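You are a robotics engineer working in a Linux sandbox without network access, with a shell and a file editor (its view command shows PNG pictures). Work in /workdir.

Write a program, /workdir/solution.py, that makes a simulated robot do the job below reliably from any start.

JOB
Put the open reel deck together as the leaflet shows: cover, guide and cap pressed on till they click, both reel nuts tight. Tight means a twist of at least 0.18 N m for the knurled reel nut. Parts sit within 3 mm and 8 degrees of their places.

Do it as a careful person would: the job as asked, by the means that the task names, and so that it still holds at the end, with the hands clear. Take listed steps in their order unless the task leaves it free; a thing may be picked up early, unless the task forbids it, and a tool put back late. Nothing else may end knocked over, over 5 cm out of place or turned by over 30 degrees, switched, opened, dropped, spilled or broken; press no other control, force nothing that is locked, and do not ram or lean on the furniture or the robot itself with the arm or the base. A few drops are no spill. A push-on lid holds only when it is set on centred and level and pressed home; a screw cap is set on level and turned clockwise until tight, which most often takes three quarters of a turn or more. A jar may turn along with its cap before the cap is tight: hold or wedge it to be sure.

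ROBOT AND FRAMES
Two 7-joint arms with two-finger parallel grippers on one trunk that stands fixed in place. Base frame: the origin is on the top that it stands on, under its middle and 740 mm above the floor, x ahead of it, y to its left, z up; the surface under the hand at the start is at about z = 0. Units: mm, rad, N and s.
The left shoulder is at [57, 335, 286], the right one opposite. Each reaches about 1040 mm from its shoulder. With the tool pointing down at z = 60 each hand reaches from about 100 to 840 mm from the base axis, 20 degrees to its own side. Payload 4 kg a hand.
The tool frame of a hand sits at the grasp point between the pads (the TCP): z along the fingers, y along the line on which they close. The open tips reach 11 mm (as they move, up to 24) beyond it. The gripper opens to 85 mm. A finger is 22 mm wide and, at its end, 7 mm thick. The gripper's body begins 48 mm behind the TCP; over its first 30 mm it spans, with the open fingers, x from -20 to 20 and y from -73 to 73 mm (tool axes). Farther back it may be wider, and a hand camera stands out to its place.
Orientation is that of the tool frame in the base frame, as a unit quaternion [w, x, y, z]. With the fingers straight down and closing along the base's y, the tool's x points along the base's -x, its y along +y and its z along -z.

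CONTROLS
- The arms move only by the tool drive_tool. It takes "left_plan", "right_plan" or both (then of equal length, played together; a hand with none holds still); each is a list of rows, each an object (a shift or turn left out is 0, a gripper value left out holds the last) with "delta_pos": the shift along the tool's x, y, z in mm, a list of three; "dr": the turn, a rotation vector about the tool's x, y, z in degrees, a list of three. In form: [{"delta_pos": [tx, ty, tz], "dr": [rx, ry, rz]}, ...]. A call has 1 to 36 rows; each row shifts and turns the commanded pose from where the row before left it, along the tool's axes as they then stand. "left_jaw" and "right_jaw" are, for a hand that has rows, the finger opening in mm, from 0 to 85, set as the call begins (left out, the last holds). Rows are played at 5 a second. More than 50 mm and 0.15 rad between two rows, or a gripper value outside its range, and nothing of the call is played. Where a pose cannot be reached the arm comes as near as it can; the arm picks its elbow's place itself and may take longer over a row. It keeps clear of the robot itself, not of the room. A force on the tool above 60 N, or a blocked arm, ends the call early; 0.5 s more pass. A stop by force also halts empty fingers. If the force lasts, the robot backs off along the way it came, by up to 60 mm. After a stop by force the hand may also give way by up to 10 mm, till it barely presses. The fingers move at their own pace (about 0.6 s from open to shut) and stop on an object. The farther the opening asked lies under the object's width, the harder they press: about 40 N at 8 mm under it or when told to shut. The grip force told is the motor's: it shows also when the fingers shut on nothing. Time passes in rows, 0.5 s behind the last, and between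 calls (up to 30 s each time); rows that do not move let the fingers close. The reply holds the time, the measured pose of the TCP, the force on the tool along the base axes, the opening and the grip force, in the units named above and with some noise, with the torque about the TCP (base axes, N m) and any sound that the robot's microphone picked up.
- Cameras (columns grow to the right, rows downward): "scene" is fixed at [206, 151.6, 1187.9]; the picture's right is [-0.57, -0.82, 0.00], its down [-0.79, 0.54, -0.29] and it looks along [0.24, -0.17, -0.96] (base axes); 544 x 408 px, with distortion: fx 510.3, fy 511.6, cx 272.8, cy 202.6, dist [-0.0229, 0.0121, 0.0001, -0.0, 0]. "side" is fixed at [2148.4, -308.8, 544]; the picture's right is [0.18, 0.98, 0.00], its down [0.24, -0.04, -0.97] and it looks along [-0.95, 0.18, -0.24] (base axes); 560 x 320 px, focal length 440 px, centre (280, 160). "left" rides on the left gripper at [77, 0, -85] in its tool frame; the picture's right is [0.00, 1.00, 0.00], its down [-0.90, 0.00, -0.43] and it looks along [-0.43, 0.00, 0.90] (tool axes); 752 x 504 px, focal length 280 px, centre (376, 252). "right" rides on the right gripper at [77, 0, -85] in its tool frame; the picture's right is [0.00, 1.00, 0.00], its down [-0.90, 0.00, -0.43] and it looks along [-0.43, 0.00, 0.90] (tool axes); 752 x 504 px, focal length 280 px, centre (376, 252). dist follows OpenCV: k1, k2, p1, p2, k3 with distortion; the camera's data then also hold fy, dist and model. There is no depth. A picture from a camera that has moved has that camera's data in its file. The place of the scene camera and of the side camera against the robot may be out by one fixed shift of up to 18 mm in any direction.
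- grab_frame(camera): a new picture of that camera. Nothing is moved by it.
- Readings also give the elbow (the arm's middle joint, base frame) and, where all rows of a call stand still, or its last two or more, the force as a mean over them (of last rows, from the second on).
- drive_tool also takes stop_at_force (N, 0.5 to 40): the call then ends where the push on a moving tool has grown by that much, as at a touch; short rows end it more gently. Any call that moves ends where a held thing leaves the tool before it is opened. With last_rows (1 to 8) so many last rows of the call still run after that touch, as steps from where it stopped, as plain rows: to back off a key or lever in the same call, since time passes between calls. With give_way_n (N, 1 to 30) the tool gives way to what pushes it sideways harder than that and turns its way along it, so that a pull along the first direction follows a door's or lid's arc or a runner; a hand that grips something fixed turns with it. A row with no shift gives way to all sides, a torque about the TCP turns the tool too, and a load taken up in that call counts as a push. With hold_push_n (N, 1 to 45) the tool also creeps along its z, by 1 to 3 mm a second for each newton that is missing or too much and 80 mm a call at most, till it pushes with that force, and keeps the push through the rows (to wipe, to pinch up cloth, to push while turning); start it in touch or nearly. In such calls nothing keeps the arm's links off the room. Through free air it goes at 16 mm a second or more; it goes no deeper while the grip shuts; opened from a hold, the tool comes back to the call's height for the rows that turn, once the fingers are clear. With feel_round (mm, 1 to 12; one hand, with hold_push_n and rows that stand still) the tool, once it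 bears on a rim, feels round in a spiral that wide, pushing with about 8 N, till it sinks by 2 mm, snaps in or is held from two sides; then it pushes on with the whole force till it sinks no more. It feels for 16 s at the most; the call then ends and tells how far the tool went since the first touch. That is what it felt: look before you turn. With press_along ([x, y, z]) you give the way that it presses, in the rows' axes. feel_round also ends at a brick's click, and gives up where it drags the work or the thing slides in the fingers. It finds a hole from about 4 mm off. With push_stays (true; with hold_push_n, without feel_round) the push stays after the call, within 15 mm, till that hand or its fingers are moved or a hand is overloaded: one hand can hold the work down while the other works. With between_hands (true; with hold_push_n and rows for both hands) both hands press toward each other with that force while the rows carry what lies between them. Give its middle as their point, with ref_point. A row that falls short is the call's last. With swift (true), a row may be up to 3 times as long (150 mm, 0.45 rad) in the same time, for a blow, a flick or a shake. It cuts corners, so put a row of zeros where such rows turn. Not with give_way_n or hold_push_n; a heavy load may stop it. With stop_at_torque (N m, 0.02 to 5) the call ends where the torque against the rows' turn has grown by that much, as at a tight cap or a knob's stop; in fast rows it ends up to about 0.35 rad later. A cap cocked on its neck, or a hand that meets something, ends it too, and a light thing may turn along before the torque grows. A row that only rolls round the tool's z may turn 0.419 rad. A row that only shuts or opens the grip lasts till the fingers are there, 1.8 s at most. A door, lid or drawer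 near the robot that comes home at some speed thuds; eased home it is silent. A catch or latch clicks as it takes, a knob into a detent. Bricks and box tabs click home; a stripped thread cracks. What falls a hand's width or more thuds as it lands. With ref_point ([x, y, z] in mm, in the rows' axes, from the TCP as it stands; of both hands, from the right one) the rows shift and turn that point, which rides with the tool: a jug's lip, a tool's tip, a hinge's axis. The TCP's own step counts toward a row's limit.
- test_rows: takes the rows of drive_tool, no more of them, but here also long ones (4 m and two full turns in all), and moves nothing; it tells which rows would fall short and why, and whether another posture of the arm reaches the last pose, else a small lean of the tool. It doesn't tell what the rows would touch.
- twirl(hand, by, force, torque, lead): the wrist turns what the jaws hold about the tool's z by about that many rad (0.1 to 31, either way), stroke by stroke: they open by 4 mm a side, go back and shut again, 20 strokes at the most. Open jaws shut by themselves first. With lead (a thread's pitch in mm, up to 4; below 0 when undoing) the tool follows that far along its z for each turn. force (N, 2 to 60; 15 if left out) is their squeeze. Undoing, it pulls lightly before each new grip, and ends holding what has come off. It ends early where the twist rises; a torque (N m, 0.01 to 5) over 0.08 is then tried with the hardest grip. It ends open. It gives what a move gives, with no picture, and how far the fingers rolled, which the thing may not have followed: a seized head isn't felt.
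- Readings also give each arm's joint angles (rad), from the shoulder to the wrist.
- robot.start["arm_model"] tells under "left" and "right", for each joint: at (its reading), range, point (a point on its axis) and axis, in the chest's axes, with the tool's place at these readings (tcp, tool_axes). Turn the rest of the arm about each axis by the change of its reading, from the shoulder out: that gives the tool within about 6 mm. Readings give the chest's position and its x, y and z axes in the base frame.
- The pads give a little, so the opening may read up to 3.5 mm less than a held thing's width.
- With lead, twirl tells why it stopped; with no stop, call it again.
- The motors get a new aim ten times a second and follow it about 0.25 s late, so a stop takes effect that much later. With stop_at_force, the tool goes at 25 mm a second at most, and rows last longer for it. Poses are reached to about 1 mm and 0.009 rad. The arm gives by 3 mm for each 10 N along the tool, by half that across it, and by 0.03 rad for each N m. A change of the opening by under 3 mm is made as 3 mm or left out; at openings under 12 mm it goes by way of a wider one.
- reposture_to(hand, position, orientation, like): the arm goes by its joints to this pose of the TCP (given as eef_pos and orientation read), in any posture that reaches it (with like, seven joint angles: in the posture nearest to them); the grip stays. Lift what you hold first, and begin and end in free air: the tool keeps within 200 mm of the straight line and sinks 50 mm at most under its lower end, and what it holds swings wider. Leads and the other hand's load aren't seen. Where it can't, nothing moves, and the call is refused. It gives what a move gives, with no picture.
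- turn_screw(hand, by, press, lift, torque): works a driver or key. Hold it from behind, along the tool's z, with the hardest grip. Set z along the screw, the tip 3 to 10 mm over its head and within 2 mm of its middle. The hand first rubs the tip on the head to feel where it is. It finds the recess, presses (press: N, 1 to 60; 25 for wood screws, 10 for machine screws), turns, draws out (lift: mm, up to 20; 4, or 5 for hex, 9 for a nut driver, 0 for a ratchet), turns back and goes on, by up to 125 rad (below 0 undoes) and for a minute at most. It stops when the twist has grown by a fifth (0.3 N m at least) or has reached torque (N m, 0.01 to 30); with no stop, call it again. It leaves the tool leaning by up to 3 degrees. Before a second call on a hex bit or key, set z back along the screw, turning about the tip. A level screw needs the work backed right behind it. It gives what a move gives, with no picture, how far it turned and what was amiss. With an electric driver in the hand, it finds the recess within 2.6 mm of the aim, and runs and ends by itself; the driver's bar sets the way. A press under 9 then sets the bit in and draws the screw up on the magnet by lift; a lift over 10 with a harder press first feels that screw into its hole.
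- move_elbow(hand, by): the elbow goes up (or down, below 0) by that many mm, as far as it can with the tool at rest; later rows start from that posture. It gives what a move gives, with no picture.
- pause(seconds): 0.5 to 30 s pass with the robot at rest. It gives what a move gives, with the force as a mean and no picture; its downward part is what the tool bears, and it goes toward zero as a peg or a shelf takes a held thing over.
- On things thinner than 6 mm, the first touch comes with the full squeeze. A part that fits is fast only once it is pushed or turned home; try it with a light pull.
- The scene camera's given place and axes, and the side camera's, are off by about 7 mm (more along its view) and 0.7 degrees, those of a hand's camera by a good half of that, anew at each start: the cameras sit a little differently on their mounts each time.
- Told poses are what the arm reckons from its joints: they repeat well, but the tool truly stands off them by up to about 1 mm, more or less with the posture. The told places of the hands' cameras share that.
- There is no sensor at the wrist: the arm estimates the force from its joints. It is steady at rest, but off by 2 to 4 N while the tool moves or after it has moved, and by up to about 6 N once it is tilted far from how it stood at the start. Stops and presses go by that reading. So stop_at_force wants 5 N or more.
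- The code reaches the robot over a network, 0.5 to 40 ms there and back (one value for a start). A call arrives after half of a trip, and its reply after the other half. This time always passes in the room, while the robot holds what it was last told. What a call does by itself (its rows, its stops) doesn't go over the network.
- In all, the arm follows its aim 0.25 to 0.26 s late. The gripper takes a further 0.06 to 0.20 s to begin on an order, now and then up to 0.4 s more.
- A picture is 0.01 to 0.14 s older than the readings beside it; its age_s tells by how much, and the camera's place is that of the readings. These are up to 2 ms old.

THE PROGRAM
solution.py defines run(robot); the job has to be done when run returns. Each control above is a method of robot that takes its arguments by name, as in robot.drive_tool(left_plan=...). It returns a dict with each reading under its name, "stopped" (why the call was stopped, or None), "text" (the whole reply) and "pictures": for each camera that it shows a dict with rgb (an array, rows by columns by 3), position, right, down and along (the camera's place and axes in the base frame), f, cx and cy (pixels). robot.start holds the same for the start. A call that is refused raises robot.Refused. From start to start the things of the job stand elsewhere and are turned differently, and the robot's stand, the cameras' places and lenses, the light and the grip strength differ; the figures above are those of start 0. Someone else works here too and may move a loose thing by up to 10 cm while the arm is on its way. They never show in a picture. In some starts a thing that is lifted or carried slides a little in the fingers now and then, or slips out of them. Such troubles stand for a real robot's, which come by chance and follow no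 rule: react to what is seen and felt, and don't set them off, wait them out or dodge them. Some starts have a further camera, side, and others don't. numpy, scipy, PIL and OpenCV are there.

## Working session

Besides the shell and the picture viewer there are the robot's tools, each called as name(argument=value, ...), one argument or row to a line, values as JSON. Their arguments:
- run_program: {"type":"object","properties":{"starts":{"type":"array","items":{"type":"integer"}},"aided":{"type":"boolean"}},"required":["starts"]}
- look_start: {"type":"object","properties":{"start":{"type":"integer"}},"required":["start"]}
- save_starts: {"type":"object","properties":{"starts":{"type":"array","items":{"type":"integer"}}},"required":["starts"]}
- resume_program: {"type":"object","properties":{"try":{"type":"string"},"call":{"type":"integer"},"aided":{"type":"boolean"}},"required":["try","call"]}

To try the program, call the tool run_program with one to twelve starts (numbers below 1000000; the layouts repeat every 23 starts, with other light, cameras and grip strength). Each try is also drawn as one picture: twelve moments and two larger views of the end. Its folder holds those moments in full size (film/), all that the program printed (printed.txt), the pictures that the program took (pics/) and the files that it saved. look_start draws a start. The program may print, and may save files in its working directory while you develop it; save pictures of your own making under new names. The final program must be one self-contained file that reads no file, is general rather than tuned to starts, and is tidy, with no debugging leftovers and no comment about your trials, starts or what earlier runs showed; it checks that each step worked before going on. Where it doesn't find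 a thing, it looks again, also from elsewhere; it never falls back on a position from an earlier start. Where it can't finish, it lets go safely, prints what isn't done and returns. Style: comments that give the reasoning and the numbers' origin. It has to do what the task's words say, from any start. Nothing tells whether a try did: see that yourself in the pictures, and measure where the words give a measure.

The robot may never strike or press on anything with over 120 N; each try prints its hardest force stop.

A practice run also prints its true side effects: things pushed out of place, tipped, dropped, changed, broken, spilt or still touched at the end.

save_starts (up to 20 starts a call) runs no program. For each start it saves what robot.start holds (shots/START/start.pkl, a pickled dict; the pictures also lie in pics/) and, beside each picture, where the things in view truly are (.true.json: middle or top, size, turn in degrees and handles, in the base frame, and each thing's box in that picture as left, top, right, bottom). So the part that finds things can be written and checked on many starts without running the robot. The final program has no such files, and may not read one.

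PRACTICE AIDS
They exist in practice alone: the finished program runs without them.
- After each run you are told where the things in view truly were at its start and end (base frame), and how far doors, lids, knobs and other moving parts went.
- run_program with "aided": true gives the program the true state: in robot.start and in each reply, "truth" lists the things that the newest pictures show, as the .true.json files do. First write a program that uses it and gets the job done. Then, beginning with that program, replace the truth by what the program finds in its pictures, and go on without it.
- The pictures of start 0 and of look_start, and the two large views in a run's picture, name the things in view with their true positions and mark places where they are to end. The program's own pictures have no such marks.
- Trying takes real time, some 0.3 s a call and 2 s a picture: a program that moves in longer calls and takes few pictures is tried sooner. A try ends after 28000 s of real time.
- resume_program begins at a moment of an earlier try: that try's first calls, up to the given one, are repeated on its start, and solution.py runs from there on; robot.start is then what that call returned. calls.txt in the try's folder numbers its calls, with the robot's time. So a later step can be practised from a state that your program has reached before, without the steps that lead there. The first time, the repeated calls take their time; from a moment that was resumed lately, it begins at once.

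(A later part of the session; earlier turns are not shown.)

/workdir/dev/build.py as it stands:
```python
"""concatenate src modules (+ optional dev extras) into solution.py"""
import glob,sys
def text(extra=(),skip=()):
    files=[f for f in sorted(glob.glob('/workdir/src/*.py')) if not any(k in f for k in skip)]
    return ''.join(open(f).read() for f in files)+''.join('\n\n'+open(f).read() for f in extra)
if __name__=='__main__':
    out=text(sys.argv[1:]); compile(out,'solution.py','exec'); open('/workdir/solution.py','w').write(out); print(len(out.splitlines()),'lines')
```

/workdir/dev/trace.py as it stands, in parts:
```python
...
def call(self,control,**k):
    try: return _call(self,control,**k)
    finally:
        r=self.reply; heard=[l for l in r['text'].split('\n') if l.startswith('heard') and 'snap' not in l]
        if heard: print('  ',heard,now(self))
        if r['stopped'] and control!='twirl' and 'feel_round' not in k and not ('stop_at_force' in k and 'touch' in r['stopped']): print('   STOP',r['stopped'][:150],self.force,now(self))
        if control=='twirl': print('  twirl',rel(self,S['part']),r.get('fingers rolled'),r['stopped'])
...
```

```bash
cd /workdir && sed -i "s/not ('stop_at_force' in k and 'touch' in r\['stopped'\])/not ('stop_at_force' in k and 'as much as was asked' in r['stopped'])/" dev/trace.py && grep -n "STOP" dev/trace.py | cut -c1-220 && python3 dev/build.py dev/trace.py && cat src/80_handling.py && cat src/75_planning.py
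```

```text
73:        if r['stopped'] and control!='twirl' and 'feel_round' not in k and not ('stop_at_force' in k and 'as much as was asked' in r['stopped']): print('   STOP',r['stopped'][:150],self.force,now(self))
2079 lines


# ---------------------------------------------------------------------------
# Picking parts up and fitting them.
# ---------------------------------------------------------------------------

TOUCH = 8               # N: twice what the force reading is off by
CLICK_PUSHES = (20, 30, 42)     # N: push fits go home under 6 to 30
TWIST = 0.3             # N m for the nuts, which have to hold 0.18
LEAD = 1.25             # mm a turn of their thread


def last_look(arm, part):
    """Before the fingers go in: is the part still there? If so, its pose is corrected by this nearest view."""
    views = arm.world.shaded([arm.look()], part)
    if views[0].shows(*views[0].project(part.T, part.kind.balls[:, :3])).mean() < 0.4:
        return True
    (T,), (score,) = improved(part, [part.T], views, np.array([1, 1, 0.2, 0, 0, 0.04]))
    if score < HINT or gap(T, part.T)[0] > 3:
        return False
    part.T, _ = refine(part.kind.wire, part.T, views, (0.7, 0.7, 0.2, 0, 0, 0.02), (4, 2.5, 1.5))
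    return True


def pick(plan, part):
    """Take the part as planned, and lift it clear."""
    arm, held_at = plan.arm, inv(part.T) @ plan.T
    arm.grip(plan.opening)
    arm.travel(backed_off(plan.T))
    before = part.T
    if last_look(arm, part):
        T = part.T @ held_at
    else:   # one view may deceive, so a part that several find in its old place is taken after all
        if not inspect(arm, part, before):
            part.lose(before)
        if part.T is None or norm(part.T[:3, 3] - before[:3, 3]) > 2 or part.kind in (COVER, REEL):
            raise Trouble(f'the {part.name} has been moved')
        T = plan.T
        arm.travel(backed_off(T))
    part.shunned.append(T)
    part.seen_by = None
    arm.glide(backed_off(T, 28))
    arm.trim(backed_off(T, 28))
    if arm.glide(T, 4, stop_at_force=TOUCH + 2) and gap(arm.T, T)[0] > 2.5:
        arm.glide(backed_off(T))
        raise Trouble(f'the fingers met something on their way to the {part.name}')
    arm.shut()
    askew = 2.5 if plan.goal == SEAT else 6     # a part that jams askew is wider, but can still be set down
    if not part.kind.least_width < arm.width < plan.width + askew:
        arm.release(plan.opening)
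        raise Trouble(f'the fingers did not shut properly on the {part.name}')
    way_up = through(arm.aim, lift_off(arm.world, part) @ T, 5)
    arm.held, arm.in_hand, part.T = part, inv(plan.grasp), None
    if arm.drive(way_up, stop_at_force=2 * TOUCH):
        arm.release(plan.opening)
        raise Trouble(f'the {part.name} does not come free')
    part.shunned, part.cornered = [], False


def drag(arm, part, T, shift):
    """Draw the part along under the shut tips, whose pads grip better than the table does."""
    arm.grip(0)
    arm.travel(backed_off(pose(6 * Z) @ T))
    arm.glide(pose(6 * Z) @ T, 4, stop_at_force=TOUCH)
    arm.glide(pose(-3 * Z) @ T, 3, stop_at_force=TOUCH)
    arm.glide(pose(shift) @ arm.aim, 4, hold_push_n=TOUCH, press_along=(-arm.aim[2, :3]).tolist())
    arm.glide(backed_off(arm.aim))
    part.lose(pose(shift) @ part.T)


def check_hold(arm, view):
    """Measure how the part sits in the fingers. It can slide along the pads and turn between them.
    One view hardly tells how far away a small part is, or how it tilts: so the least slide that
    fits is taken, and downward rather than sideways."""
    part, views = arm.held, arm.world.shaded([view])
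    x, z, angle = grid(np.arange(-9, 9.1, 1.5), np.arange(-9, 12.1, 1.5), np.arange(-32, 33, 4) * DEG).T
    pivot = pose(14 * Z)
    poses = arm.T @ pivot @ pose(x[:, None] * X + z[:, None] * Z) @ turn(Y, angle) @ inv(pivot) @ arm.in_hand
    shift = poses[:, :3, 3] - (arm.T @ arm.in_hand)[:3, 3]
    scores = match(part.kind.wire, poses, views, 1.5) / part.kind.usual
    best = np.argmax(scores - np.abs(shift) @ (0.06, 0.06, 0.025) - 1.2 * np.abs(angle))
    if scores[best] > HINT:
        T, _ = refine(part.kind.wire, poses[best], views, (0.6, 0.6, 0.6, 0.01, 0.01, 0.02), (3, 1.5))
        sight = unit(T[:3, 3] - view.T[:3, 3])
        if part.kind is not REEL:
            T[:3, 3] -= sight * (sight @ (T - poses[best])[:3, 3])
        T[2, 3] = min(T[2, 3], (arm.T @ arm.in_hand)[2, 3] + 1)     # nothing slides upward
        arm.in_hand = inv(arm.T) @ T


def check_deck(arm, view):
    """Measure the deck once more: its marks are seen from nearer than in the survey, and in the
    posture that counts. Returns the correction, or None if the marks are not where they were."""
    view.shade([part.solid() for part in arm.world.known()] + [arm.held.kind.body.moved(arm.T @ arm.in_hand)])
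    T, share = refine(DECK_FINE, arm.deck, [view], (0.5, 0.5, 0, 0, 0, 0.002))
    if share < 0.4 and view.outline(DECK_FINE, arm.deck)[2].sum() > 30:
        return None
    return T @ inv(arm.deck) if share > 0.6 else np.eye(4)


def bring(arm, plan):
    """Carry the part over its place for the plan's goal; or, if it has slid too far for that, over
    a spot on the plate. Returns the goal and the part's pose there."""
    part = arm.held
    for _ in range(4):
        grasp = inv(arm.in_hand)
        pitch = np.arccos(np.clip(-grasp[2, 2], -1, 1)) / DEG
        fits = {SEAT: plan.goal == SEAT and pitch < part.kind.most_pitch + 6, UPRIGHT: pitch < 68, LYING: 50 < pitch < 145,
                INVERTED: pitch > 120}
        choices = ((goal, choose_placing(arm, part, grasp, plan.width, goal, arm.q, arm.aim)) for goal in GOALS if fits[goal])
        goal, P = next(((goal, P) for goal, P in choices if P is not None), (None, None))
        if goal is None:
            break
        arm.travel(pose(20 * Z) @ hover(part, goal) @ P @ grasp)
        view = arm.look()
        check_hold(arm, view)
        correction = check_deck(arm, view)
        if correction is None and follow_deck(arm):
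            continue
        if np.less(gap(inv(grasp), arm.in_hand), (3, 5 * DEG)).all():
            return goal, P if correction is None else correction @ P
    raise Trouble(f'there is no way to put the {part.name} down')


def lower(arm, goal, P):
    """Lower the part from its waiting place to the pose P and 4 mm on, till it touches."""
    over = hover(arm.held, goal) @ P @ inv(arm.in_hand)
    arm.drive(straight(arm.aim, over, 8) + [over] * 2)
    arm.trim(over, 0.3)
    arm.glide(pose(-4 * Z * (goal == SEAT)) @ P @ inv(arm.in_hand), 2, stop_at_force=TOUCH)


def push_down(arm, force, **options):
    return arm.drive([arm.aim] * 8, hold_push_n=force, press_along=(-arm.aim[2, :3]).tolist(), **options)


def press_home(arm, forces):
    """Push ever harder till the snap is heard."""
    for force in forces:
        if not arm.snapped:
            push_down(arm, force)


def tighten(arm):
    """Screw down the nut between the fingers; returns whether it came to take TWIST. Its thread is
    5 turns long. Every two turns the hand is set level and at its due height again, for it drifts."""
    start = arm.T[:3, 3]
    for turns in range(2, 12, 2):
        stopped = arm.call('twirl', hand=arm.hand, by=4 * np.pi, lead=LEAD, torque=TWIST, force=15)['stopped']
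        if stopped:
            return 'torque asked for' in stopped
        arm.glide(frame(start - min(turns, 4) * LEAD * Z, -Z, arm.T[:3, 0]), 2, stop_at_force=TOUCH)
    return False


def feel_for_hole(arm):
    """Rub the held part round on the post that it bears on; returns whether it sank."""
    touched = arm.T
    if 'it sank' in (push_down(arm, 10, feel_round=3) or ''):
        return True
    if touched[2, 3] - arm.T[2, 3] < 1.5:
        arm.glide(touched, 2)
    return False


def put_on(arm, P):
    """Get the held part onto its post, which has two edges to catch on: its tip, and the shoulder
    under its peg or thread. The part's height is known to 2 mm. A reel, held at its rim, would not
    bear being rubbed round, so it is lowered afresh 1 mm to each side."""
    part, sank = arm.held, False

    def is_caught(slack=0):
        return not arm.snapped and (arm.T @ arm.in_hand)[2, 3] - P[2, 3] > part.seat.entered + slack
    arm.snapped = False
    lower(arm, SEAT, P)
    if part.kind is REEL:
        seated = P @ inv(arm.in_hand)
        for side in (X, -X, Y, -Y):
            if is_caught():
                arm.glide(pose(side + (arm.T[2, 3] - seated[2, 3] + 3) * Z) @ seated, 1)
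                arm.glide(pose(side - 4 * Z) @ seated, 2, stop_at_force=TOUCH)
    elif is_caught(-1.5):
        sank = feel_for_hole(arm)
        if sank and is_caught(2):
            feel_for_hole(arm)
    if is_caught(2 * sank):
        arm.glide(hover(part, SEAT) @ P @ inv(arm.in_hand), 5)
        raise Trouble(f'the {part.name} does not go onto its post')


def confirm(arm, part, P, fast):
    """See where the part is that was let go at P. It is fitted if it is in its seat, and fast."""
    part.T = P
    if not inspect(arm, part, P, expected=True):
        part.lose(P)
    else:
        part.fitted = fast and part.is_near_seat(arm.deck, 2.5)


def deliver(arm, plan):
    """Bring the held part to its seat or to a spot on the plate, and let it go."""
    part = arm.held
    goal, P = bring(arm, plan)
    fast = goal == SEAT
    if goal != SEAT:
        lower(arm, goal, P)
    else:
        put_on(arm, P)
        if part.seat.clicks:
            press_home(arm, CLICK_PUSHES[:2])
        elif part.kind is NUT:
            arm.held = None     # the fingers open and shut from here on
            fast = tighten(arm)
    wide, tight = (part.kind.opening(plan.width, tight) for tight in (False, True))
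    has_room = clearance(balls_at(arm.T, hand_balls(wide)), arm.world.obstacles(arm, [part])) > 1
    arm.release(wide if has_room else tight)
    confirm(arm, part, P, fast and (arm.snapped or not part.seat.clicks))


def make_fast(arm, part):
    """Finish a part that may sit loose on its post: grip a nut anew, or press a push fit with the
    shut tips. One that is in its seat and takes the hardest push without a snap had snapped before."""
    arm.take_turn()
    width, opening, depth = (NUT.width, NUT.width + 12, 9) if part.kind is NUT else (0, 0, 0)
    top = pose(part.T[:3, 3] + (part.kind.height / 2 - depth + tip(width)) * Z)
    poses = top @ turn(Z, np.arange(0, 360, 30) * DEG) @ turn(Y, np.pi)
    cost = strain(arm, poses) + crowding(poses, jaw_balls(width, opening), arm.world.obstacles(arm, [part]))
    arm.grip(opening)
    arm.travel(*(backed_off(poses[i], 25) for i in cheapest(cost)))
    arm.snapped = False
    arm.glide(backed_off(arm.aim, -25), 3, stop_at_force=TOUCH)
    if part.kind is NUT:
        fast = tighten(arm)
    else:
        press_home(arm, CLICK_PUSHES[1:])
    arm.release(opening)
    confirm(arm, part, part.T, part.kind is not NUT or fast)


# ---------------------------------------------------------------------------
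# Choosing how to take a part and where to bring it. A grasp's pitch is the angle between the
# fingers and the part's axis. Costs are in no unit; 1 is about as bad as 15 degrees of pitch.
# ---------------------------------------------------------------------------

# Where a part is brought: to its seat, or onto the deck's plate for a better grip. The hand can't
# lean by much more than 60 degrees, so a part that lies on its head is turned in two steps.
SEAT, UPRIGHT, LYING, INVERTED = GOALS = 'seat', 'upright', 'lying', 'inverted'
TILTS = {UPRIGHT: [0], LYING: [90, -90], INVERTED: [180]}
SPARE_SPOTS = [(0, 5), (0, 80), (122, -60), (-125, -45)]    # free plate, the last two even with the reels on
REEL_SPOT = (0, 98)     # a reel that is in the way lies here clear of the platters, 32 mm over the edge
APPROACH = 45           # mm of straight way along the fingers, to a part and away from it
MOST_FALL = 8           # mm that a part may sink between the pads when it is let go
LEAST_BEARING = 5.5     # mm of a part's height that have to lie between the pads
LEAST_ROOM = 1.8        # the hand stands within about 1 mm of where it is told


@functools.lru_cache(None)
def grasps(kind):
    """The ways to hold a part: tool poses in its frame, widths, pitches (degrees), how much of
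    its height bears on the pads, and costs. Each turns about a pivot on the pads, 8 mm behind the
    tips, which lies at some height on the part's axis or up to 7.5 mm aside of it."""
    if kind is REEL:    # pinched at the rim, with one finger in a window
        spin, side, pitch, height = grid([30, 150, 270], [90, 270], np.arange(-30, 31, 15), [1, 3, 5, 7]).T
        aside, width = 0 * spin, np.full(len(spin), kind.width)
        pivot = turn(Z, spin * DEG) @ pose(58.5 * X + height[:, None] * Z) @ turn(Z, side * DEG)
    else:
        spins = np.arange(0, 360, 15 if kind.body.is_round else 90)
        spin, pitch, height, aside = grid(spins, np.arange(-165, 181, 15), np.arange(-12, 19, 1.5), [-7.5, -5.5, -3, 0, 3, 5.5, 7.5]).T
        pivot = turn(Z, spin * DEG) @ pose(aside[:, None] * X + height[:, None] * Z)
        width = np.where((spin % 180 > 0) & (not kind.body.is_round), 2 * kind.body.half[0], kind.width)
    # How much of the part's height bears on a pad (22 by 38 mm), 1.5 mm or more inside its edges?
    up, sin, cos = np.linspace(-0.5, 0.5, 25)[:, None] * kind.height - height, np.sin(pitch * DEG), np.cos(pitch * DEG)
    across, deep = aside * cos + up * sin, aside * sin - up * cos
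    bearing = ((np.abs(across) <= 9.5) & (deep <= 6.5) & (deep >= -28)).mean(0) * kind.height
    cost = 0.5 * (min(kind.height, 16) - bearing).clip(0) + np.abs(aside) / 4 + (width > kind.width)
    keep = (bearing >= LEAST_BEARING) & (deep.mean(0) > -11) & (aside * sin >= 0) & (np.abs(across.mean(0)) < 8.5)
    poses = pivot @ turn(Y, np.pi + pitch * DEG) @ pose((8 - tip(width))[:, None] * Z)
    return poses[keep], width[keep], np.abs(pitch[keep]), bearing[keep], cost[keep]


@functools.lru_cache(None)
def jaw_balls(width, opening):
    """The hand at that opening, and its pads once more as they are when shut on width."""
    return np.vstack([hand_balls(opening), *(as_balls(pad.skin(8)) for pad in finger_solids(width)[0:5:4])])


def crowding(poses, balls, solids, least=LEAST_ROOM):
    """The cost of the hand's nearness to things: inf where it would touch. What the tips stand
    just above is harmless, so the cost is taken with the hand 4 mm higher."""
    cost, free = np.full(len(poses), np.inf), np.arange(len(poses))
    for some in (balls[::7], balls):
        free = free[clearance(balls_at(poses[free], some), solids, 3) > least]
    cost[free] = 0.8 * (6 - clearance(balls_at(pose(4 * Z) @ poses[free], balls), solids, 6))
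    return cost


def strain(arm, poses):
    """The cost of a pose near the ends of the reach, or with the hand far from upright."""
    out = norm(arm.chain.reach(poses), axis=-1)
    margin = np.minimum(out - REACH[0], FULL_REACH - out)
    lean = np.arccos(np.clip(-poses[:, 2, 2], -1, 1)) / DEG
    return np.where((margin > 0) & (lean < 68), (25 - margin).clip(0) / 15 + lean / 30 + (lean - 45).clip(0) / 8, np.inf)


def backed_off(T, distance=APPROACH):
    return T @ pose(-distance * Z)


def lift_off(world, part):
    """The shifts at the corners of a part's way up: out sideways if it lies under a reel, 3 mm away
    from what it stands against unless it is on a post, and up till nothing is near it."""
    aside, centre = np.zeros(3), part.T[:3, 3]
    for reel in world.known([part]):
        if reel.kind is REEL and reel.T[2, 3] > centre[2] + 15:
            points = move(part.T, part.kind.balls[:, :3]) - reel.T[:3, 3]
            under = REEL.body.half[0] + 6 - norm(points[:, :2], axis=1).min()
            aside += max(0, under) * unit((centre - reel.T[:3, 3]) * (1, 1, 0))
    solids, heights = world.fixtures() + [other.solid() for other in world.known([part])], np.arange(10, 101, 5)
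    play = [0] if min(solid.distance(*centre) for solid in solids) < 3 else [0, -3, 3]
    shifts = (aside + grid(play, play, heights)).reshape(-1, len(heights), 3)
    room = clearance(balls_at(pose(shifts) @ part.T, part.kind.balls), solids, 10)
    best = room.clip(None, 3).sum(1).argmax()
    height = max([20 if part.kind is REEL else 40, *heights[room[best] < 8]]) + 5
    aside = shifts[best, 0] * (1, 1, 0)
    return pose([5 * Z, 5 * Z + aside, height * Z + aside])


def through(start, corners, step):
    poses = [start]
    for corner in corners:
        poses += straight(poses[-1], corner, step)
    return poses[1:]


def pad_corners(width):
    """The corners of the pads' ends, in the tool frame."""
    return np.stack([np.stack([x + 0 * width, y * width / 2, tip(width)], -1) for x in (-11, 11) for y in (-1, 1)], -2)


def placings(arm, part, grasp, width, goal):
    """The poses at which the part may be let go for goal, the hand holding it at grasp; how far
    it then falls; and the hand's pose for the grip after that."""
    if goal == SEAT:
        poses = arm.deck @ part.seat.T @ turn(Z, np.array(part.kind.turns) * DEG)
        return poses, np.zeros(len(poses)), poses @ grasp
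    level = turn(Z, np.arctan2(grasp[0, 1], grasp[1, 1]))       # makes the fingers' line level
    poses, falls, regrips = [], [], []
    for u, v in [REEL_SPOT] if part.kind is REEL else SPARE_SPOTS:
        for tilt in TILTS[goal]:
            R = turn(Y, tilt * DEG) @ level
            height = -move(R, part.kind.balls[:, :3])[:, 2].min()
            fall = max(0, 2.3 - height - move(R @ grasp, pad_corners(width))[:, 2].min())   # keeps the pads off the plate
            spot = arm.deck @ pose((u, v, height + fall)) @ turn(Z, np.arange(0, 360, 30) * DEG)
            poses.append(spot @ R)
            falls += [fall] * len(spot)
            regrips.append(spot @ turn(Z, np.pi * (tilt < 0)) @ turn(Y, (225 if tilt else 180) * DEG) @ pose(-30 * Z))
    return np.concatenate(poses), np.array(falls), np.concatenate(regrips)


def hover(part, goal):
    """The shift from where a part is put to where it waits: 8 mm over its post, or the plate."""
    return pose((8 + (part.seat.rise if goal == SEAT else 0)) * Z)


def choose_placing(arm, part, grasp, width, goal, q, start):
    """The best of placings to which the arm finds a way from start; or None."""
    solids = arm.world.obstacles(arm, [part])
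    poses, falls, regrips = placings(arm, part, grasp, width, goal)
    tools = poses @ grasp
    cost = strain(arm, tools) + strain(arm, regrips) + np.where(falls < MOST_FALL, 0, np.inf)
    hand, load = jaw_balls(width, part.kind.opening(width, tight=True)), balls_at(inv(grasp), part.kind.balls)
    if goal != SEAT:    # with room around it for the next grip
        beside = [solid for solid in solids if solid.high[2] > PLATE + 6]
        room = clearance(balls_at(tools, load), beside, 30)
        cost += np.where(room > 3, (30 - room) / 10, np.inf)
    for hands in [tools] if goal in (SEAT, UPRIGHT) else [tools, regrips]:
        cost[np.isfinite(cost)] += crowding(hands[np.isfinite(cost)], hand, solids)
    cost -= 0.4 * (tools[:, :3, 0] * unit(arm.chain.reach(tools) * (1, 1, 0))).sum(1)   # the roll in mid range
    fit = (i for i in cheapest(cost)
           if all(arm.chain.posture(T) is not None for T in (tools[i], regrips[i])))
    for i in itertools.islice(fit, 6):
        over = pose(20 * Z) @ hover(part, goal) @ tools[i]
        way = np.array(through(over, [tools[i], backed_off(tools[i])], 15))
        if np.isfinite(crowding(way, hand, solids)).all():
            route = arm.route(over, q, start, np.vstack([hand, load]), solids)
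            postures = route and arm.follow(q, route + list(way))
            if postures:
                return poses[i]
    return None


class Plan:
    """How one arm takes a part (at the pose T, to hold it at grasp), and where to."""

    def __init__(self, arm, T, grasp, width, opening, goal, cost):
        self.arm, self.T, self.grasp, self.width, self.opening = arm, T, grasp, width, opening
        self.goal, self.cost = goal, cost


def options(arm, part, goals, solids, least):
    """Yields the plans whose grasp is clear, the cheapest first; clearances are dear, so they are
    measured batch by batch as their turn comes."""
    kind = part.kind
    held_at, widths, pitches, bearings, costs = grasps(kind)
    corners = pad_corners(widths)
    past_foot = (2 - kind.height / 2 - move(held_at, corners)[..., 2].min(1)).clip(0)   # 0: the pads end 2 mm short of it
    costs = costs + np.where((pitches > 90) & kind.either_way_up, np.inf, 0)
    extras = {SEAT: np.where((pitches <= kind.most_pitch) & ((past_foot == 0) | (kind is REEL)), pitches / 15, np.inf),
              UPRIGHT: np.where((pitches <= 60) & (past_foot < MOST_FALL - 1), 8 + pitches / 30 + 0.7 * past_foot, np.inf),
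              LYING: np.where((pitches > 60) & (pitches <= 135), 22 + pitches / 30, np.inf),
              INVERTED: np.where(pitches >= 135, 36, np.inf)}
    floor = move(part.T, kind.balls[:, :3])[:, 2].min() if kind is not REEL else 0
    alike = [part.T, part.T @ turn(X, np.pi)] if kind in (ROLLER, PLATTER) else [part.T]
    if part.cornered and kind not in (COVER, REEL):     # finer steps round its axis
        alike = [T @ turn(Z, degrees * DEG) for T in alike for degrees in (0, 5, 10)]
    # In a corner the hand may come 10 degrees askew, for a light part rights itself between the pads.
    manners = [(0, False, 0), (0, True, 1.5)] + [(10, False, 6), (-10, False, 6)] * (kind is not REEL)
    waiting = []
    for T, (skew, tight, surcharge) in itertools.product(alike, manners):
        tools = T @ held_at @ pose(15 * Z) @ turn(X, skew * DEG) @ pose(-15 * Z)
        slope = np.abs(tools[:, 2, 1])      # of the fingers' line
        total = costs + surcharge + strain(arm, tools) + slope
        total[bearings - widths / 2 * np.sin(abs(skew) * DEG) < LEAST_BEARING] = np.inf     # one pad stands higher
        total[(slope > 0.7) | (move(tools, corners)[..., 2].min(1) < floor + 1)] = np.inf
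        waiting += [Plan(arm, tools[i], held_at[i], widths[i], kind.opening(widths[i], tight), goal, total[i] + extras[goal][i])
                    for goal in goals for i in np.flatnonzero(np.isfinite(total + extras[goal]))]
    waiting.sort(key=lambda plan: plan.cost)
    ready = []
    while waiting or ready:
        if ready and (not waiting or ready[0].cost <= waiting[0].cost):
            yield ready.pop(0)
            continue
        batch, waiting = waiting[:150], waiting[150:]
        for jaws in {(plan.width, plan.opening) for plan in batch}:
            group = [plan for plan in batch if (plan.width, plan.opening) == jaws]
            for plan, cost in zip(group, crowding(np.array([p.T for p in group]), jaw_balls(*jaws), solids, least)):
                plan.cost += cost
        ready = sorted(ready + [plan for plan in batch if np.isfinite(plan.cost)], key=lambda plan: plan.cost)


def plan_pick(arm, part, goals=GOALS):
    """The cheapest plan for that arm whose whole way is clear; None if there is none."""
    solids, way_up, failed = arm.world.obstacles(arm, [part]), lift_off(arm.world, part), []
    least = 0.2 if part.cornered else LEAST_ROOM     # the fingers go in slowly and stop at a touch
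    for plan in options(arm, part, goals, solids, least):
        T, hand = plan.T, jaw_balls(plan.width, plan.opening)
        if (any(other.goal == plan.goal and np.less(gap(T, other.T), (3.5, 0.01)).all() for other in failed)
                or any(np.less(gap(T, other), (12, 0.4)).all() for other in part.shunned)):
            continue
        inward, outward = straight(backed_off(T), T, 10), through(T, way_up @ T, 10)
        if not np.isfinite(crowding(np.array(inward + outward), hand, solids, least)).all():
            continue
        route = arm.route(backed_off(T), balls=hand) if arm.chain.posture(T) is not None else None
        postures = route and arm.follow(arm.q, route + inward + outward)
        if postures and choose_placing(arm, part, plan.grasp, plan.width, plan.goal, postures[-1], outward[-1]) is not None:
            return plan
        failed.append(plan)
    return None


def plan_drag(arm, part):
    """How the shut tips can press on the part's top and draw it to where it has more room and is
    nearer at hand: the hand's pose on it and the shift; None if they can't."""
    world, centre, foot = arm.world, part.T[:3, 3], move(part.T, part.kind.balls[:, :3])[:, 2].min()
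    solids, hand = world.obstacles(arm, [part]), hand_balls(0)
    length, heading = grid([35, 70], np.arange(0, 360, 20) * DEG).T
    shifts = length[:, None] * turn(Z, heading)[:, :3, 0]
    ways = pose(np.linspace(0, 1, 12)[:, None, None] * shifts + 2 * Z)
    room = clearance(balls_at(ways @ part.T, part.kind.balls), [s for s in solids if s.high[2] > foot + 3], 35)
    step_down = (foot - ground(world, centre + shifts)[0]).clip(0)
    too_far = (norm(centre + shifts - arm.chain.shoulder, axis=1) - 800).clip(0)
    cost = (35 - room[-1]) / 5 + length / 40 + step_down / 6 + too_far / 15
    cost[(room.min(0) < min(0, room[0, 0]) - 0.5) | (step_down > 30)] = np.inf
    # A leaning hand bears on the lower edge of its tips, 11 mm from their middle; that would catch in a hole.
    leans = np.arange(-60, 61, 15) if part.kind is COVER or abs(part.T[2, 2]) < 0.7 else np.zeros(1)
    azimuth, lean, off = grid(np.arange(0, 360, 20) * DEG, leans * DEG, [-6, 0, 6]).T
    leaning = turn(Z, azimuth) @ turn(Y, np.pi + lean) @ pose((11 * np.sign(lean) + off)[:, None] * X - tip(0) * Z)
    for i in cheapest(cost):
        # Pressed behind its middle, a standing part is less apt to tip over.
        above = centre + 100 * Z - 0.6 * part.kind.body.half[1] * abs(part.T[2, 2]) * unit(shifts[i])
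        poses = pose(above - part.solid().entry(above, -Z) * Z) @ leaning
        total = sum(strain(arm, shift @ poses) + crowding(shift @ poses, hand, solids) for shift in ways[[0, 5, -1], i])
        for T in poses[cheapest(total + np.abs(off))[:6]]:
            over, end = backed_off(pose(6 * Z) @ T), pose(shifts[i]) @ T
            route, way = arm.route(over, balls=hand), through(over, [T, end, backed_off(end)], 15)
            if route and np.isfinite(crowding(np.array(way), hand, solids)).all() and arm.follow(arm.q, route + way):
                return T, shifts[i]
    return None
```

run_program(
  starts=[68,63,65,61,82,62],
  aided=true,
)

```text
start 68: the program ran to its end; ended at 1355 s after 439 calls; force stops 0; side effects: none; picture: runs/026_start68/film.png
truly, at the start (base frame, mm): open reel deck middle [489.0, 27.0, 53.0], turned 50.0 degrees; reel platter middle [258.0, -336.0, 14.0], turned 171.0 degrees; silver tape reel middle [212.0, -149.0, 50.0], turned 26.0 degrees; reel platter middle [778.0, 321.0, 12.0], turned 34.0 degrees; empty red reel middle [654.0, 279.0, 50.0], turned 65.0 degrees; rubber pinch roller middle [890.0, 172.0, 7.0], turned 92.0 degrees; knurled reel nut middle [221.0, -85.0, 18.0], turned -50.0 degrees; knurled reel nut middle [722.0, 128.0, 18.0], turned -78.0 degrees; roller cap middle [152.0, -301.0, 7.0], turned -66.0 degrees; brass tape guide middle [344.0, -122.0, 12.0], turned 137.0 degrees; head cover middle [781.0, 65.0, 19.0], turned -92.0 degrees; reel deck leaflet middle [218.0, 239.0, 133.0], turned 39.0 degrees; reel board middle [266.0, -201.0, 27.0], turned 46.0 degrees; roller board middle [707.0, 226.0, 27.0], turned 45.0 degrees
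truly, at the end (base frame, mm): open reel deck middle [489.0, 27.0, 53.0], turned 50.0 degrees; reel platter middle [401.0, -4.0, 77.0], turned -154.0 degrees; silver tape reel middle [400.0, -4.0, 90.0], turned 50.0 degrees; reel platter middle [503.0, 120.0, 77.0], turned 148.0 degrees; empty red reel middle [504.0, 119.0, 90.0], turned 170.0 degrees; rubber pinch roller middle [589.0, 45.0, 77.0], turned 131.0 degrees; knurled reel nut middle [401.0, -4.0, 104.0], turned -103.0 degrees; knurled reel nut middle [503.0, 119.0, 104.0], turned 37.0 degrees; roller cap middle [589.0, 45.0, 91.0], turned -135.0 degrees; brass tape guide middle [479.0, -76.0, 79.0], turned -162.0 degrees; head cover middle [531.0, -8.0, 80.0], turned 50.0 degrees; blue synth lead middle [624.0, 533.0, 2.0]; reel deck leaflet middle [218.0, 239.0, 133.0], turned 39.0 degrees; green synth lead middle [656.0, 566.0, 2.0]
The deck is put together.
cpu 119 pics 95

start 63: the program ran to its end; ended at 760 s after 282 calls; force stops 0; side effects: none; picture: runs/026_start63/film.png
truly, at the start (base frame, mm): open reel deck middle [508.0, 12.0, 53.0], turned 41.0 degrees; reel platter middle [312.0, -120.0, 16.0], turned -99.0 degrees; silver tape reel middle [231.0, -129.0, 50.0], turned 18.0 degrees; reel platter middle [824.0, 365.0, 7.0], turned 34.0 degrees; empty red reel middle [654.0, 279.0, 50.0], turned 65.0 degrees; rubber pinch roller middle [725.0, 336.0, 16.0], turned 30.0 degrees; knurled reel nut middle [364.0, -240.0, 18.0], turned 62.0 degrees; knurled reel nut middle [688.0, 131.0, 18.0], turned 166.0 degrees; roller cap middle [160.0, -92.0, 16.0], turned -74.0 degrees; brass tape guide middle [442.0, -250.0, 18.0], turned 58.0 degrees; head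 cover middle [900.0, 190.0, 17.0], turned -141.0 degrees; reel board middle [277.0, -188.0, 27.0], turned 38.0 degrees; blue synth lead middle [624.0, 533.0, 2.0]; green synth lead middle [656.0, 566.0, 2.0]; white synth lead middle [689.0, 598.0, 2.0]
truly, at the end (base frame, mm): open reel deck middle [508.0, 12.0, 53.0], turned 41.0 degrees; reel platter middle [312.0, -120.0, 16.0], turned -99.0 degrees; silver tape reel middle [231.0, -129.0, 50.0], turned 18.0 degrees; reel platter middle [824.0, 365.0, 7.0], turned 34.0 degrees; empty red reel middle [654.0, 279.0, 50.0], turned 65.0 degrees; rubber pinch roller middle [610.0, 14.0, 77.0], turned 163.0 degrees; knurled reel nut middle [364.0, -240.0, 18.0], turned 62.0 degrees; knurled reel nut middle [688.0, 131.0, 18.0], turned 166.0 degrees; roller cap middle [160.0, -92.0, 16.0], turned -74.0 degrees; brass tape guide middle [483.0, -87.0, 79.0], turned 68.0 degrees; head cover middle [544.0, -29.0, 80.0], turned 41.0 degrees; blue synth lead middle [624.0, 533.0, 2.0]; reel deck leaflet middle [267.0, 238.0, 133.0], turned 40.0 degrees; green synth lead middle [656.0, 566.0, 2.0]
the roller cap is not where it was; trying again
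no hand gets at the roller cap; trying again
no hand gets at the roller cap; trying again
no hand gets at the roller cap; trying again
no hand gets at the roller cap; trying again
no hand gets at the roller cap; trying again
no hand gets at the roller cap; trying again
the roller cap could not be fitted
Not done: roller cap, supply platter, take-up platter, silver reel, red reel, supply nut, take-up nut
cpu 183 pics 102

start 65: the program ran to its end; ended at 1250 s after 394 calls; force stops 0; side effects: none; picture: runs/026_start65/film.png
truly, at the start (base frame, mm): open reel deck middle [511.0, 12.0, 53.0], turned 47.0 degrees; reel platter middle [152.0, -124.0, 16.0], turned 99.0 degrees; silver tape reel middle [229.0, -129.0, 50.0], turned 24.0 degrees; reel platter middle [760.0, 262.0, 16.0], turned 170.0 degrees; empty red reel middle [654.0, 279.0, 50.0], turned 65.0 degrees; rubber pinch roller middle [825.0, 323.0, 7.0], turned -73.0 degrees; knurled reel nut middle [286.0, -307.0, 18.0], turned -71.0 degrees; knurled reel nut middle [689.0, 141.0, 18.0], turned 146.0 degrees; roller cap middle [333.0, -107.0, 16.0], turned 5.0 degrees; brass tape guide middle [325.0, -341.0, 18.0], turned 0.0 degrees; head cover middle [907.0, 241.0, 12.0], turned 116.0 degrees; reel deck leaflet middle [251.0, 241.0, 133.0], turned 39.0 degrees; roller board middle [707.0, 226.0, 27.0], turned 45.0 degrees; reel board middle [280.0, -183.0, 27.0], turned 44.0 degrees; blue synth plug middle [697.0, 442.0, 7.0], turned 45.0 degrees; blue synth plug middle [715.0, 460.0, 7.0], turned 45.0 degrees
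truly, at the end (base frame, mm): open reel deck middle [511.0, 12.0, 53.0], turned 47.0 degrees; reel platter middle [421.0, -14.0, 77.0], turned -119.0 degrees; silver tape reel middle [422.0, -14.0, 90.0], turned 46.0 degrees; reel platter middle [529.0, 103.0, 77.0], turned 174.0 degrees; empty red reel middle [530.0, 103.0, 90.0], turned 47.0 degrees; rubber pinch roller middle [612.0, 25.0, 77.0], turned -95.0 degrees; knurled reel nut middle [421.0, -14.0, 104.0], turned -162.0 degrees; knurled reel nut middle [530.0, 103.0, 104.0], turned -104.0 degrees; roller cap middle [612.0, 24.0, 91.0], turned -66.0 degrees; brass tape guide middle [496.0, -90.0, 79.0], turned -68.0 degrees; head cover middle [551.0, -25.0, 80.0], turned 47.0 degrees; blue synth lead middle [624.0, 533.0, 2.0]; reel deck leaflet middle [251.0, 241.0, 133.0], turned 39.0 degrees; green synth lead middle [656.0, 566.0, 2.0]
The deck is put together.
cpu 116 pics 91

start 61: the program ran to its end; ended at 1374 s after 450 calls; force stops 0; side effects: none; picture: runs/026_start61/film.png
truly, at the start (base frame, mm): open reel deck middle [477.0, -18.0, 53.0], turned 135.0 degrees; reel platter middle [736.0, -60.0, 16.0], turned -152.0 degrees; silver tape reel middle [656.0, -265.0, 50.0], turned 117.0 degrees; reel platter middle [351.0, 154.0, 15.0], turned 62.0 degrees; empty red reel middle [216.0, 159.0, 50.0], turned 155.0 degrees; rubber pinch roller middle [310.0, 391.0, 13.0], turned -99.0 degrees; knurled reel nut middle [751.0, -158.0, 18.0], turned 148.0 degrees; knurled reel nut middle [163.0, 325.0, 9.0], turned 10.0 degrees; roller cap middle [864.0, -146.0, 16.0], turned 56.0 degrees; brass tape guide middle [790.0, -370.0, 9.0], turned -31.0 degrees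; head cover middle [127.0, 157.0, 21.0], turned 36.0 degrees; roller board middle [269.0, 212.0, 27.0], turned 135.0 degrees; reel deck leaflet middle [242.0, -256.0, 133.0], turned 130.0 degrees; reel board middle [707.0, -210.0, 27.0], turned 137.0 degrees; red synth plug middle [697.0, -442.0, 7.0], turned 135.0 degrees
truly, at the end (base frame, mm): open reel deck middle [477.0, -18.0, 53.0], turned 135.0 degrees; reel platter middle [500.0, -107.0, 77.0], turned 104.0 degrees; silver tape reel middle [500.0, -108.0, 90.0], turned 134.0 degrees; reel platter middle [387.0, 4.0, 77.0], turned -118.0 degrees; empty red reel middle [387.0, 5.0, 90.0], turned -106.0 degrees; rubber pinch roller middle [469.0, 85.0, 77.0], turned -98.0 degrees; knurled reel nut middle [500.0, -108.0, 104.0], turned 98.0 degrees; knurled reel nut middle [387.0, 5.0, 104.0], turned -170.0 degrees; roller cap middle [469.0, 84.0, 91.0], turned 173.0 degrees; brass tape guide middle [578.0, -37.0, 79.0], turned 124.0 degrees; head cover middle [516.0, 21.0, 80.0], turned -45.0 degrees; left monitor speaker middle [226.0, -806.0, 180.0], turned -135.0 degrees; reel deck leaflet middle [242.0, -256.0, 133.0], turned 130.0 degrees; red synth lead middle [624.0, -534.0, 2.0]; yellow synth lead middle [656.0, -566.0, 2.0]
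the pinch roller left the fingers; trying again
the roller cap left the fingers; trying again
The deck is put together.
cpu 136 pics 102

start 82: the program ran to its end; ended at 1279 s after 416 calls; force stops 0; side effects: none; picture: runs/026_start82/film.png
truly, at the start (base frame, mm): open reel deck middle [450.0, -49.0, 53.0], turned 39.0 degrees; reel platter middle [119.0, -249.0, 16.0], turned 129.0 degrees; silver tape reel middle [156.0, -196.0, 50.0], turned 24.0 degrees; reel platter middle [760.0, 351.0, 7.0], turned 17.0 degrees; empty red reel middle [619.0, 244.0, 50.0], turned 65.0 degrees; rubber pinch roller middle [703.0, 256.0, 16.0], turned 118.0 degrees; knurled reel nut middle [153.0, -128.0, 18.0], turned -143.0 degrees; knurled reel nut middle [847.0, 211.0, 9.0], turned 16.0 degrees; roller cap middle [355.0, -320.0, 16.0], turned 56.0 degrees; brass tape guide middle [348.0, -274.0, 18.0], turned 123.0 degrees; head cover middle [620.0, 121.0, 21.0], turned -32.0 degrees; reel deck leaflet middle [234.0, 225.0, 133.0], turned 44.0 degrees; reel board middle [207.0, -250.0, 27.0], turned 44.0 degrees
truly, at the end (base frame, mm): open reel deck middle [450.0, -49.0, 53.0], turned 39.0 degrees; reel platter middle [358.0, -63.0, 77.0], turned 35.0 degrees; silver tape reel middle [358.0, -63.0, 90.0], turned 159.0 degrees; reel platter middle [482.0, 38.0, 77.0], turned 41.0 degrees; empty red reel middle [482.0, 38.0, 90.0], turned -81.0 degrees; rubber pinch roller middle [552.0, -51.0, 77.0], turned -80.0 degrees; knurled reel nut middle [358.0, -63.0, 104.0], turned -89.0 degrees; knurled reel nut middle [482.0, 38.0, 104.0], turned 136.0 degrees; roller cap middle [552.0, -51.0, 91.0], turned -113.0 degrees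; brass tape guide middle [421.0, -148.0, 79.0], turned -92.0 degrees; head cover middle [485.0, -92.0, 80.0], turned 39.0 degrees; blue synth lead middle [588.0, 497.0, 2.0]; green synth lead middle [621.0, 530.0, 2.0]; white synth lead middle [653.0, 563.0, 2.0]; blue synth plug middle [662.0, 407.0, 7.0], turned 45.0 degrees; reel deck leaflet middle [234.0, 225.0, 133.0], turned 44.0 degrees
The deck is put together.
cpu 120 pics 94

start 62: the program ran to its end; ended at 1311 s after 405 calls; force stops 0; side effects: none; picture: runs/026_start62/film.png
truly, at the start (base frame, mm): open reel deck middle [500.0, 16.0, 53.0], turned 48.0 degrees; reel platter middle [119.0, -175.0, 16.0], turned 67.0 degrees; silver tape reel middle [198.0, -150.0, 50.0], turned 25.0 degrees; reel platter middle [635.0, 352.0, 16.0], turned 154.0 degrees; empty red reel middle [654.0, 279.0, 50.0], turned 65.0 degrees; rubber pinch roller middle [903.0, 283.0, 7.0], turned 169.0 degrees; knurled reel nut middle [257.0, -319.0, 18.0], turned -19.0 degrees; knurled reel nut middle [724.0, 116.0, 18.0], turned 95.0 degrees; roller cap middle [283.0, -102.0, 16.0], turned 89.0 degrees; brass tape guide middle [389.0, -172.0, 9.0], turned -67.0 degrees; head cover middle [834.0, 139.0, 21.0], turned -74.0 degrees; reel deck leaflet middle [234.0, 226.0, 133.0], turned 56.0 degrees; reel board middle [251.0, -203.0, 27.0], turned 45.0 degrees; roller board middle [707.0, 226.0, 27.0], turned 45.0 degrees
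truly, at the end (base frame, mm): open reel deck middle [500.0, 16.0, 53.0], turned 48.0 degrees; reel platter middle [411.0, -11.0, 77.0], turned 89.0 degrees; silver tape reel middle [411.0, -12.0, 90.0], turned 48.0 degrees; reel platter middle [517.0, 108.0, 77.0], turned -130.0 degrees; empty red reel middle [519.0, 107.0, 90.0], turned -73.0 degrees; rubber pinch roller middle [601.0, 29.0, 77.0], turned -147.0 degrees; knurled reel nut middle [411.0, -11.0, 104.0], turned -103.0 degrees; knurled reel nut middle [518.0, 107.0, 104.0], turned -146.0 degrees; roller cap middle [601.0, 30.0, 91.0], turned 112.0 degrees; brass tape guide middle [486.0, -86.0, 79.0], turned 97.0 degrees; head cover middle [541.0, -21.0, 80.0], turned 48.0 degrees; blue synth lead middle [624.0, 533.0, 2.0]; reel deck leaflet middle [234.0, 226.0, 133.0], turned 56.0 degrees; green synth lead middle [656.0, 566.0, 2.0]
The deck is put together.
cpu 128 pics 91
```

```bash
cd /workdir && cut -c1-190 runs/026_start63/log.txt | tail -n +22; echo; grep -n -A14 "left the fingers" runs/026_start61/log.txt | cut -c1-170
```

```text
  inspect l pinch roller True [0.9] n2 shift 1.3 tilt 0  true-est [ 0.6  1.4 -0.9] tilt 0 t340 #36
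  inspect r tape guide True [0.88] n2 shift 1.7 tilt 0 hole -1.3 true-est [ 0.7 -1.1 -0.1] tilt 0 t354 #38
tape guide: right seat pitch 0 w 24/40 cost 1
  hold w 23.5 d [-0.1 -0.5 -0. ] r [-0. -0. -0.] true-est [ 1.2 -0.4 -0.1] tilt 0 t375 #40
  deck d [0.2 0.1]
  lower seat [-0.2  0.2  1.6] F [-0.8 -0.1  0.6] touch
  push 20 [-0.5 -0.2  0.4] F [-6.  -6.4 20.4] SNAP 
  inspect r tape guide True [1.18] n2 shift 0.7 tilt 0 hole 1.3 true-est [ 1.7 -0.7  0.2] tilt 0 t392 #42
  inspect l roller cap False [0.26] n3 true-est [-580.1 -539.2    9.1] tilt 0 t412 #45
the roller cap is not where it was; trying again
  search roller cap [740.1 447.2] [0.53, 0.49, 0.49] true-est [-535.5 -585.5    9.6] tilt 0 #47 cpu 5
  inspect l roller cap False [0.36] n2 true-est [-535.5 -585.5    9.6] tilt 0 t432 #49
  inspect l roller cap False [0.4] n2 true-est [-568.  -617.3    9.3] tilt 0 t440 #51
  inspect l roller cap False [0.46] n4 true-est [-502.9 -486.6   -2.2] tilt 0 t462 #55
  search roller cap [709.6 463.6] [0.59, 0.52, 0.52] true-est [-504.4 -485.3   -2.1] tilt 0 #57 cpu 4
  inspect l roller cap False [0.4] n3 true-est [-504.4 -485.3   -2.1] tilt 0 t492 #60
  inspect l roller cap False [0.39] n2 true-est [-565.4 -620.4    9.3] tilt 0 t502 #62
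  inspect l roller cap False [0.28] n3 true-est [-593.8 -607.9    6.2] tilt 0 t518 #65
  search roller cap [828.1 328.2] [0.49, 0.28, 0.26] true-est [-547.3 -403.1    1. ] tilt 0 #67 cpu 5
  inspect l roller cap False [0.21] n2 true-est [-547.3 -403.1    1. ] tilt 0 t540 #69
  search roller cap [845.  582.2] [0.59, 0.41, 0.4] true-est [-601.8 -601.1    9.1] tilt 0 #71 cpu 3
  inspect l roller cap False [0.26] n3 true-est [-601.8 -601.1    9.1] tilt 0 t568 #74
  search roller cap [574.1 345.1] [0.45, 0.44, 0.4] true-est [-379.6 -336.7    4.9] tilt 0 #76 cpu 4
  inspect l roller cap False [0.24] n2 true-est [-379.6 -336.7    4.9] tilt 0 t589 #78
  inspect l roller cap False [0.37] n2 true-est [-451.1 -398.9   -3.2] tilt 0 t604 #80
  search roller cap [963.6 446.7] [0.34, 0.29, 0.27] true-est [-685.3 -595.7    5.9] tilt 0 #82 cpu 5
  search roller cap [692.6 209.7] [0.58, 0.44, 0.44] true-est [-532.  -224.7  -16.8] tilt 0 #84 cpu 4
  inspect l roller cap False [0.42] n3 true-est [-532.  -224.7  -16.8] tilt 0 t652 #87
  inspect l roller cap False [0.35] n2 true-est [-478.4 -331.1  -45.8] tilt 0 t662 #89
  inspect l roller cap False [0.3] n3 true-est [-474.6 -325.6   -2.9] tilt 0 t684 #92
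  search roller cap [946.6 192.7] [0.36, 0.25, 0.24] true-est [-713.8 -277.3    1.6] tilt 0 #94 cpu 5
  search roller cap [1082.1  311.2] [0.28, 0.26, 0.25] true-est [-1049.3  -440.      6.4] tilt 0 #96 cpu 3
  search roller cap [438.6 226.6] [0.69, 0.68, 0.57] true-est [-172.  -265.1    6.2] tilt 0 #98 cpu 4
  inspect l roller cap True [0.66] n4 shift 16.6 tilt 90 hole 0 true-est [-183.7 -276.8    7.7] tilt 0 t753 #102
roller cap: left None
roller cap: right None
roller cap: left None
roller cap: right None
no hand gets at the roller cap; trying again
roller cap: left None
roller cap: right None
roller cap: left None
roller cap: right None
no hand gets at the roller cap; trying again
roller cap: left None
roller cap: right None
roller cap: left None
roller cap: right None
no hand gets at the roller cap; trying again
roller cap: left None
roller cap: right None
roller cap: left None
roller cap: right None
no hand gets at the roller cap; trying again
roller cap: left None
roller cap: right None
roller cap: left None
roller cap: right None
no hand gets at the roller cap; trying again
roller cap: left None
roller cap: right None
roller cap: left None
roller cap: right None
no hand gets at the roller cap; trying again
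roller cap: left None
roller cap: right None
the roller cap could not be fitted
Not done: roller cap, supply platter, take-up platter, silver reel, red reel, supply nut, take-up nut
cpu 183 pics 102

17:the pinch roller left the fingers; trying again
18-  search pinch roller [310.9 393. ] [0.86] true-est [-0.7 -0.1  0.5] tilt 39 #33 cpu 1
19-  inspect l pinch roller True [0.91] n2 shift 0.6 tilt 39  true-est [-0.7 -0.2 -0.2] tilt 39 t323 #35
20-pinch roller: left seat pitch 0 w 26/42 cost 3
21-  hold w 25.5 d [ 0.2 -0.1 -1. ] r [-0.   0.1 -0. ] true-est [ 0.1  1.4 -0.2] tilt 1 t348 #37
22-  deck d [0.1 0.1]
23-  lower seat [ 0.   0.2 15.3] F [ 0.9 -0.8  1.1] touch
24-  feel 10 [-0.5  0.5  0.9] F [1.3 0.  1.5]  it sank and bears again, or is held from two sides
25-  inspect l pinch roller True [0.94] n2 shift 1.1 tilt 0  true-est [ 0.1 -0.4 -0.3] tilt 0 t369 #39
26-  inspect r tape guide True [1.21] n2 shift 0.4 tilt 0 hole 1.3 true-est [ 0.6  0.2 -0.5] tilt 0 t384 #41
27-tape guide: right seat pitch 15 w 24/40 cost 4
28-  hold w 23.6 d [-1.5  0.2 -0. ] r [ 0.   0.1 -0. ] true-est [ 0.5  0.7 -0.6] tilt 1 t413 #43
29-  deck d [-0.2 -0.2]
30-  lower seat [0.3 0.3 2.7] F [ 1.4 -1.8 -0.8] touch
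31-  push 20 [-0.5 -0.5  0.4] F [-5.1 -5.9 18.2] SNAP 
--
39:the roller cap left the fingers; trying again
40-  search roller cap [535.6 102.5] [0.87, 0.75, 0.72] true-est [-0.9  0.2  0.5] tilt 0 #51 cpu 3
41-  inspect l roller cap True [0.71] n4 shift 0.9 tilt 0 hole -2.9 true-est [-0.2 -0.3  0.7] tilt 0 t526 #55
42-roller cap: left seat pitch 0 w 19/35 cost 2
43-  hold w 18.6 d [0. 0. 0.] r [0. 0. 0.] true-est [-0.  -0.3  1.6] tilt 1 t551 #57
44-  deck d [-0.   0.1]
45-  lower seat [0.  0.1 0.4] F [-1.3  1.5  1.8] touch
46-  push 20 [-0.3 -0.1 -3. ] F [-4.5  3.6 18.4] SNAP 
47-  inspect l roller cap True [1.05] n2 shift 0.7 tilt 0 hole -1.0 true-est [ 0.3 -0.9  0.9] tilt 0 t571 #59
48-  inspect r supply platter True [1.01] n2 shift 0.7 tilt 0  true-est [ 0.7  0.3 -0.1] tilt 0 t588 #61
49-supply platter: right seat pitch 15 w 52/68 cost 5
50-  hold w 50.5 d [1.4 0.4 3.3] r [ 0.1 -3.5 -0. ] true-est [2.2 1.5 0.3] tilt 2 t611 #63
51-  deck d [-0.1  0.1]
52-  hold w 50.5 d [0.1 0.1 0.1] r [ 0.1  0.3 -0. ] true-est [2.  1.8 1. ] tilt 2 t613 #64
53-  deck d [-0.1 -0.1]
```

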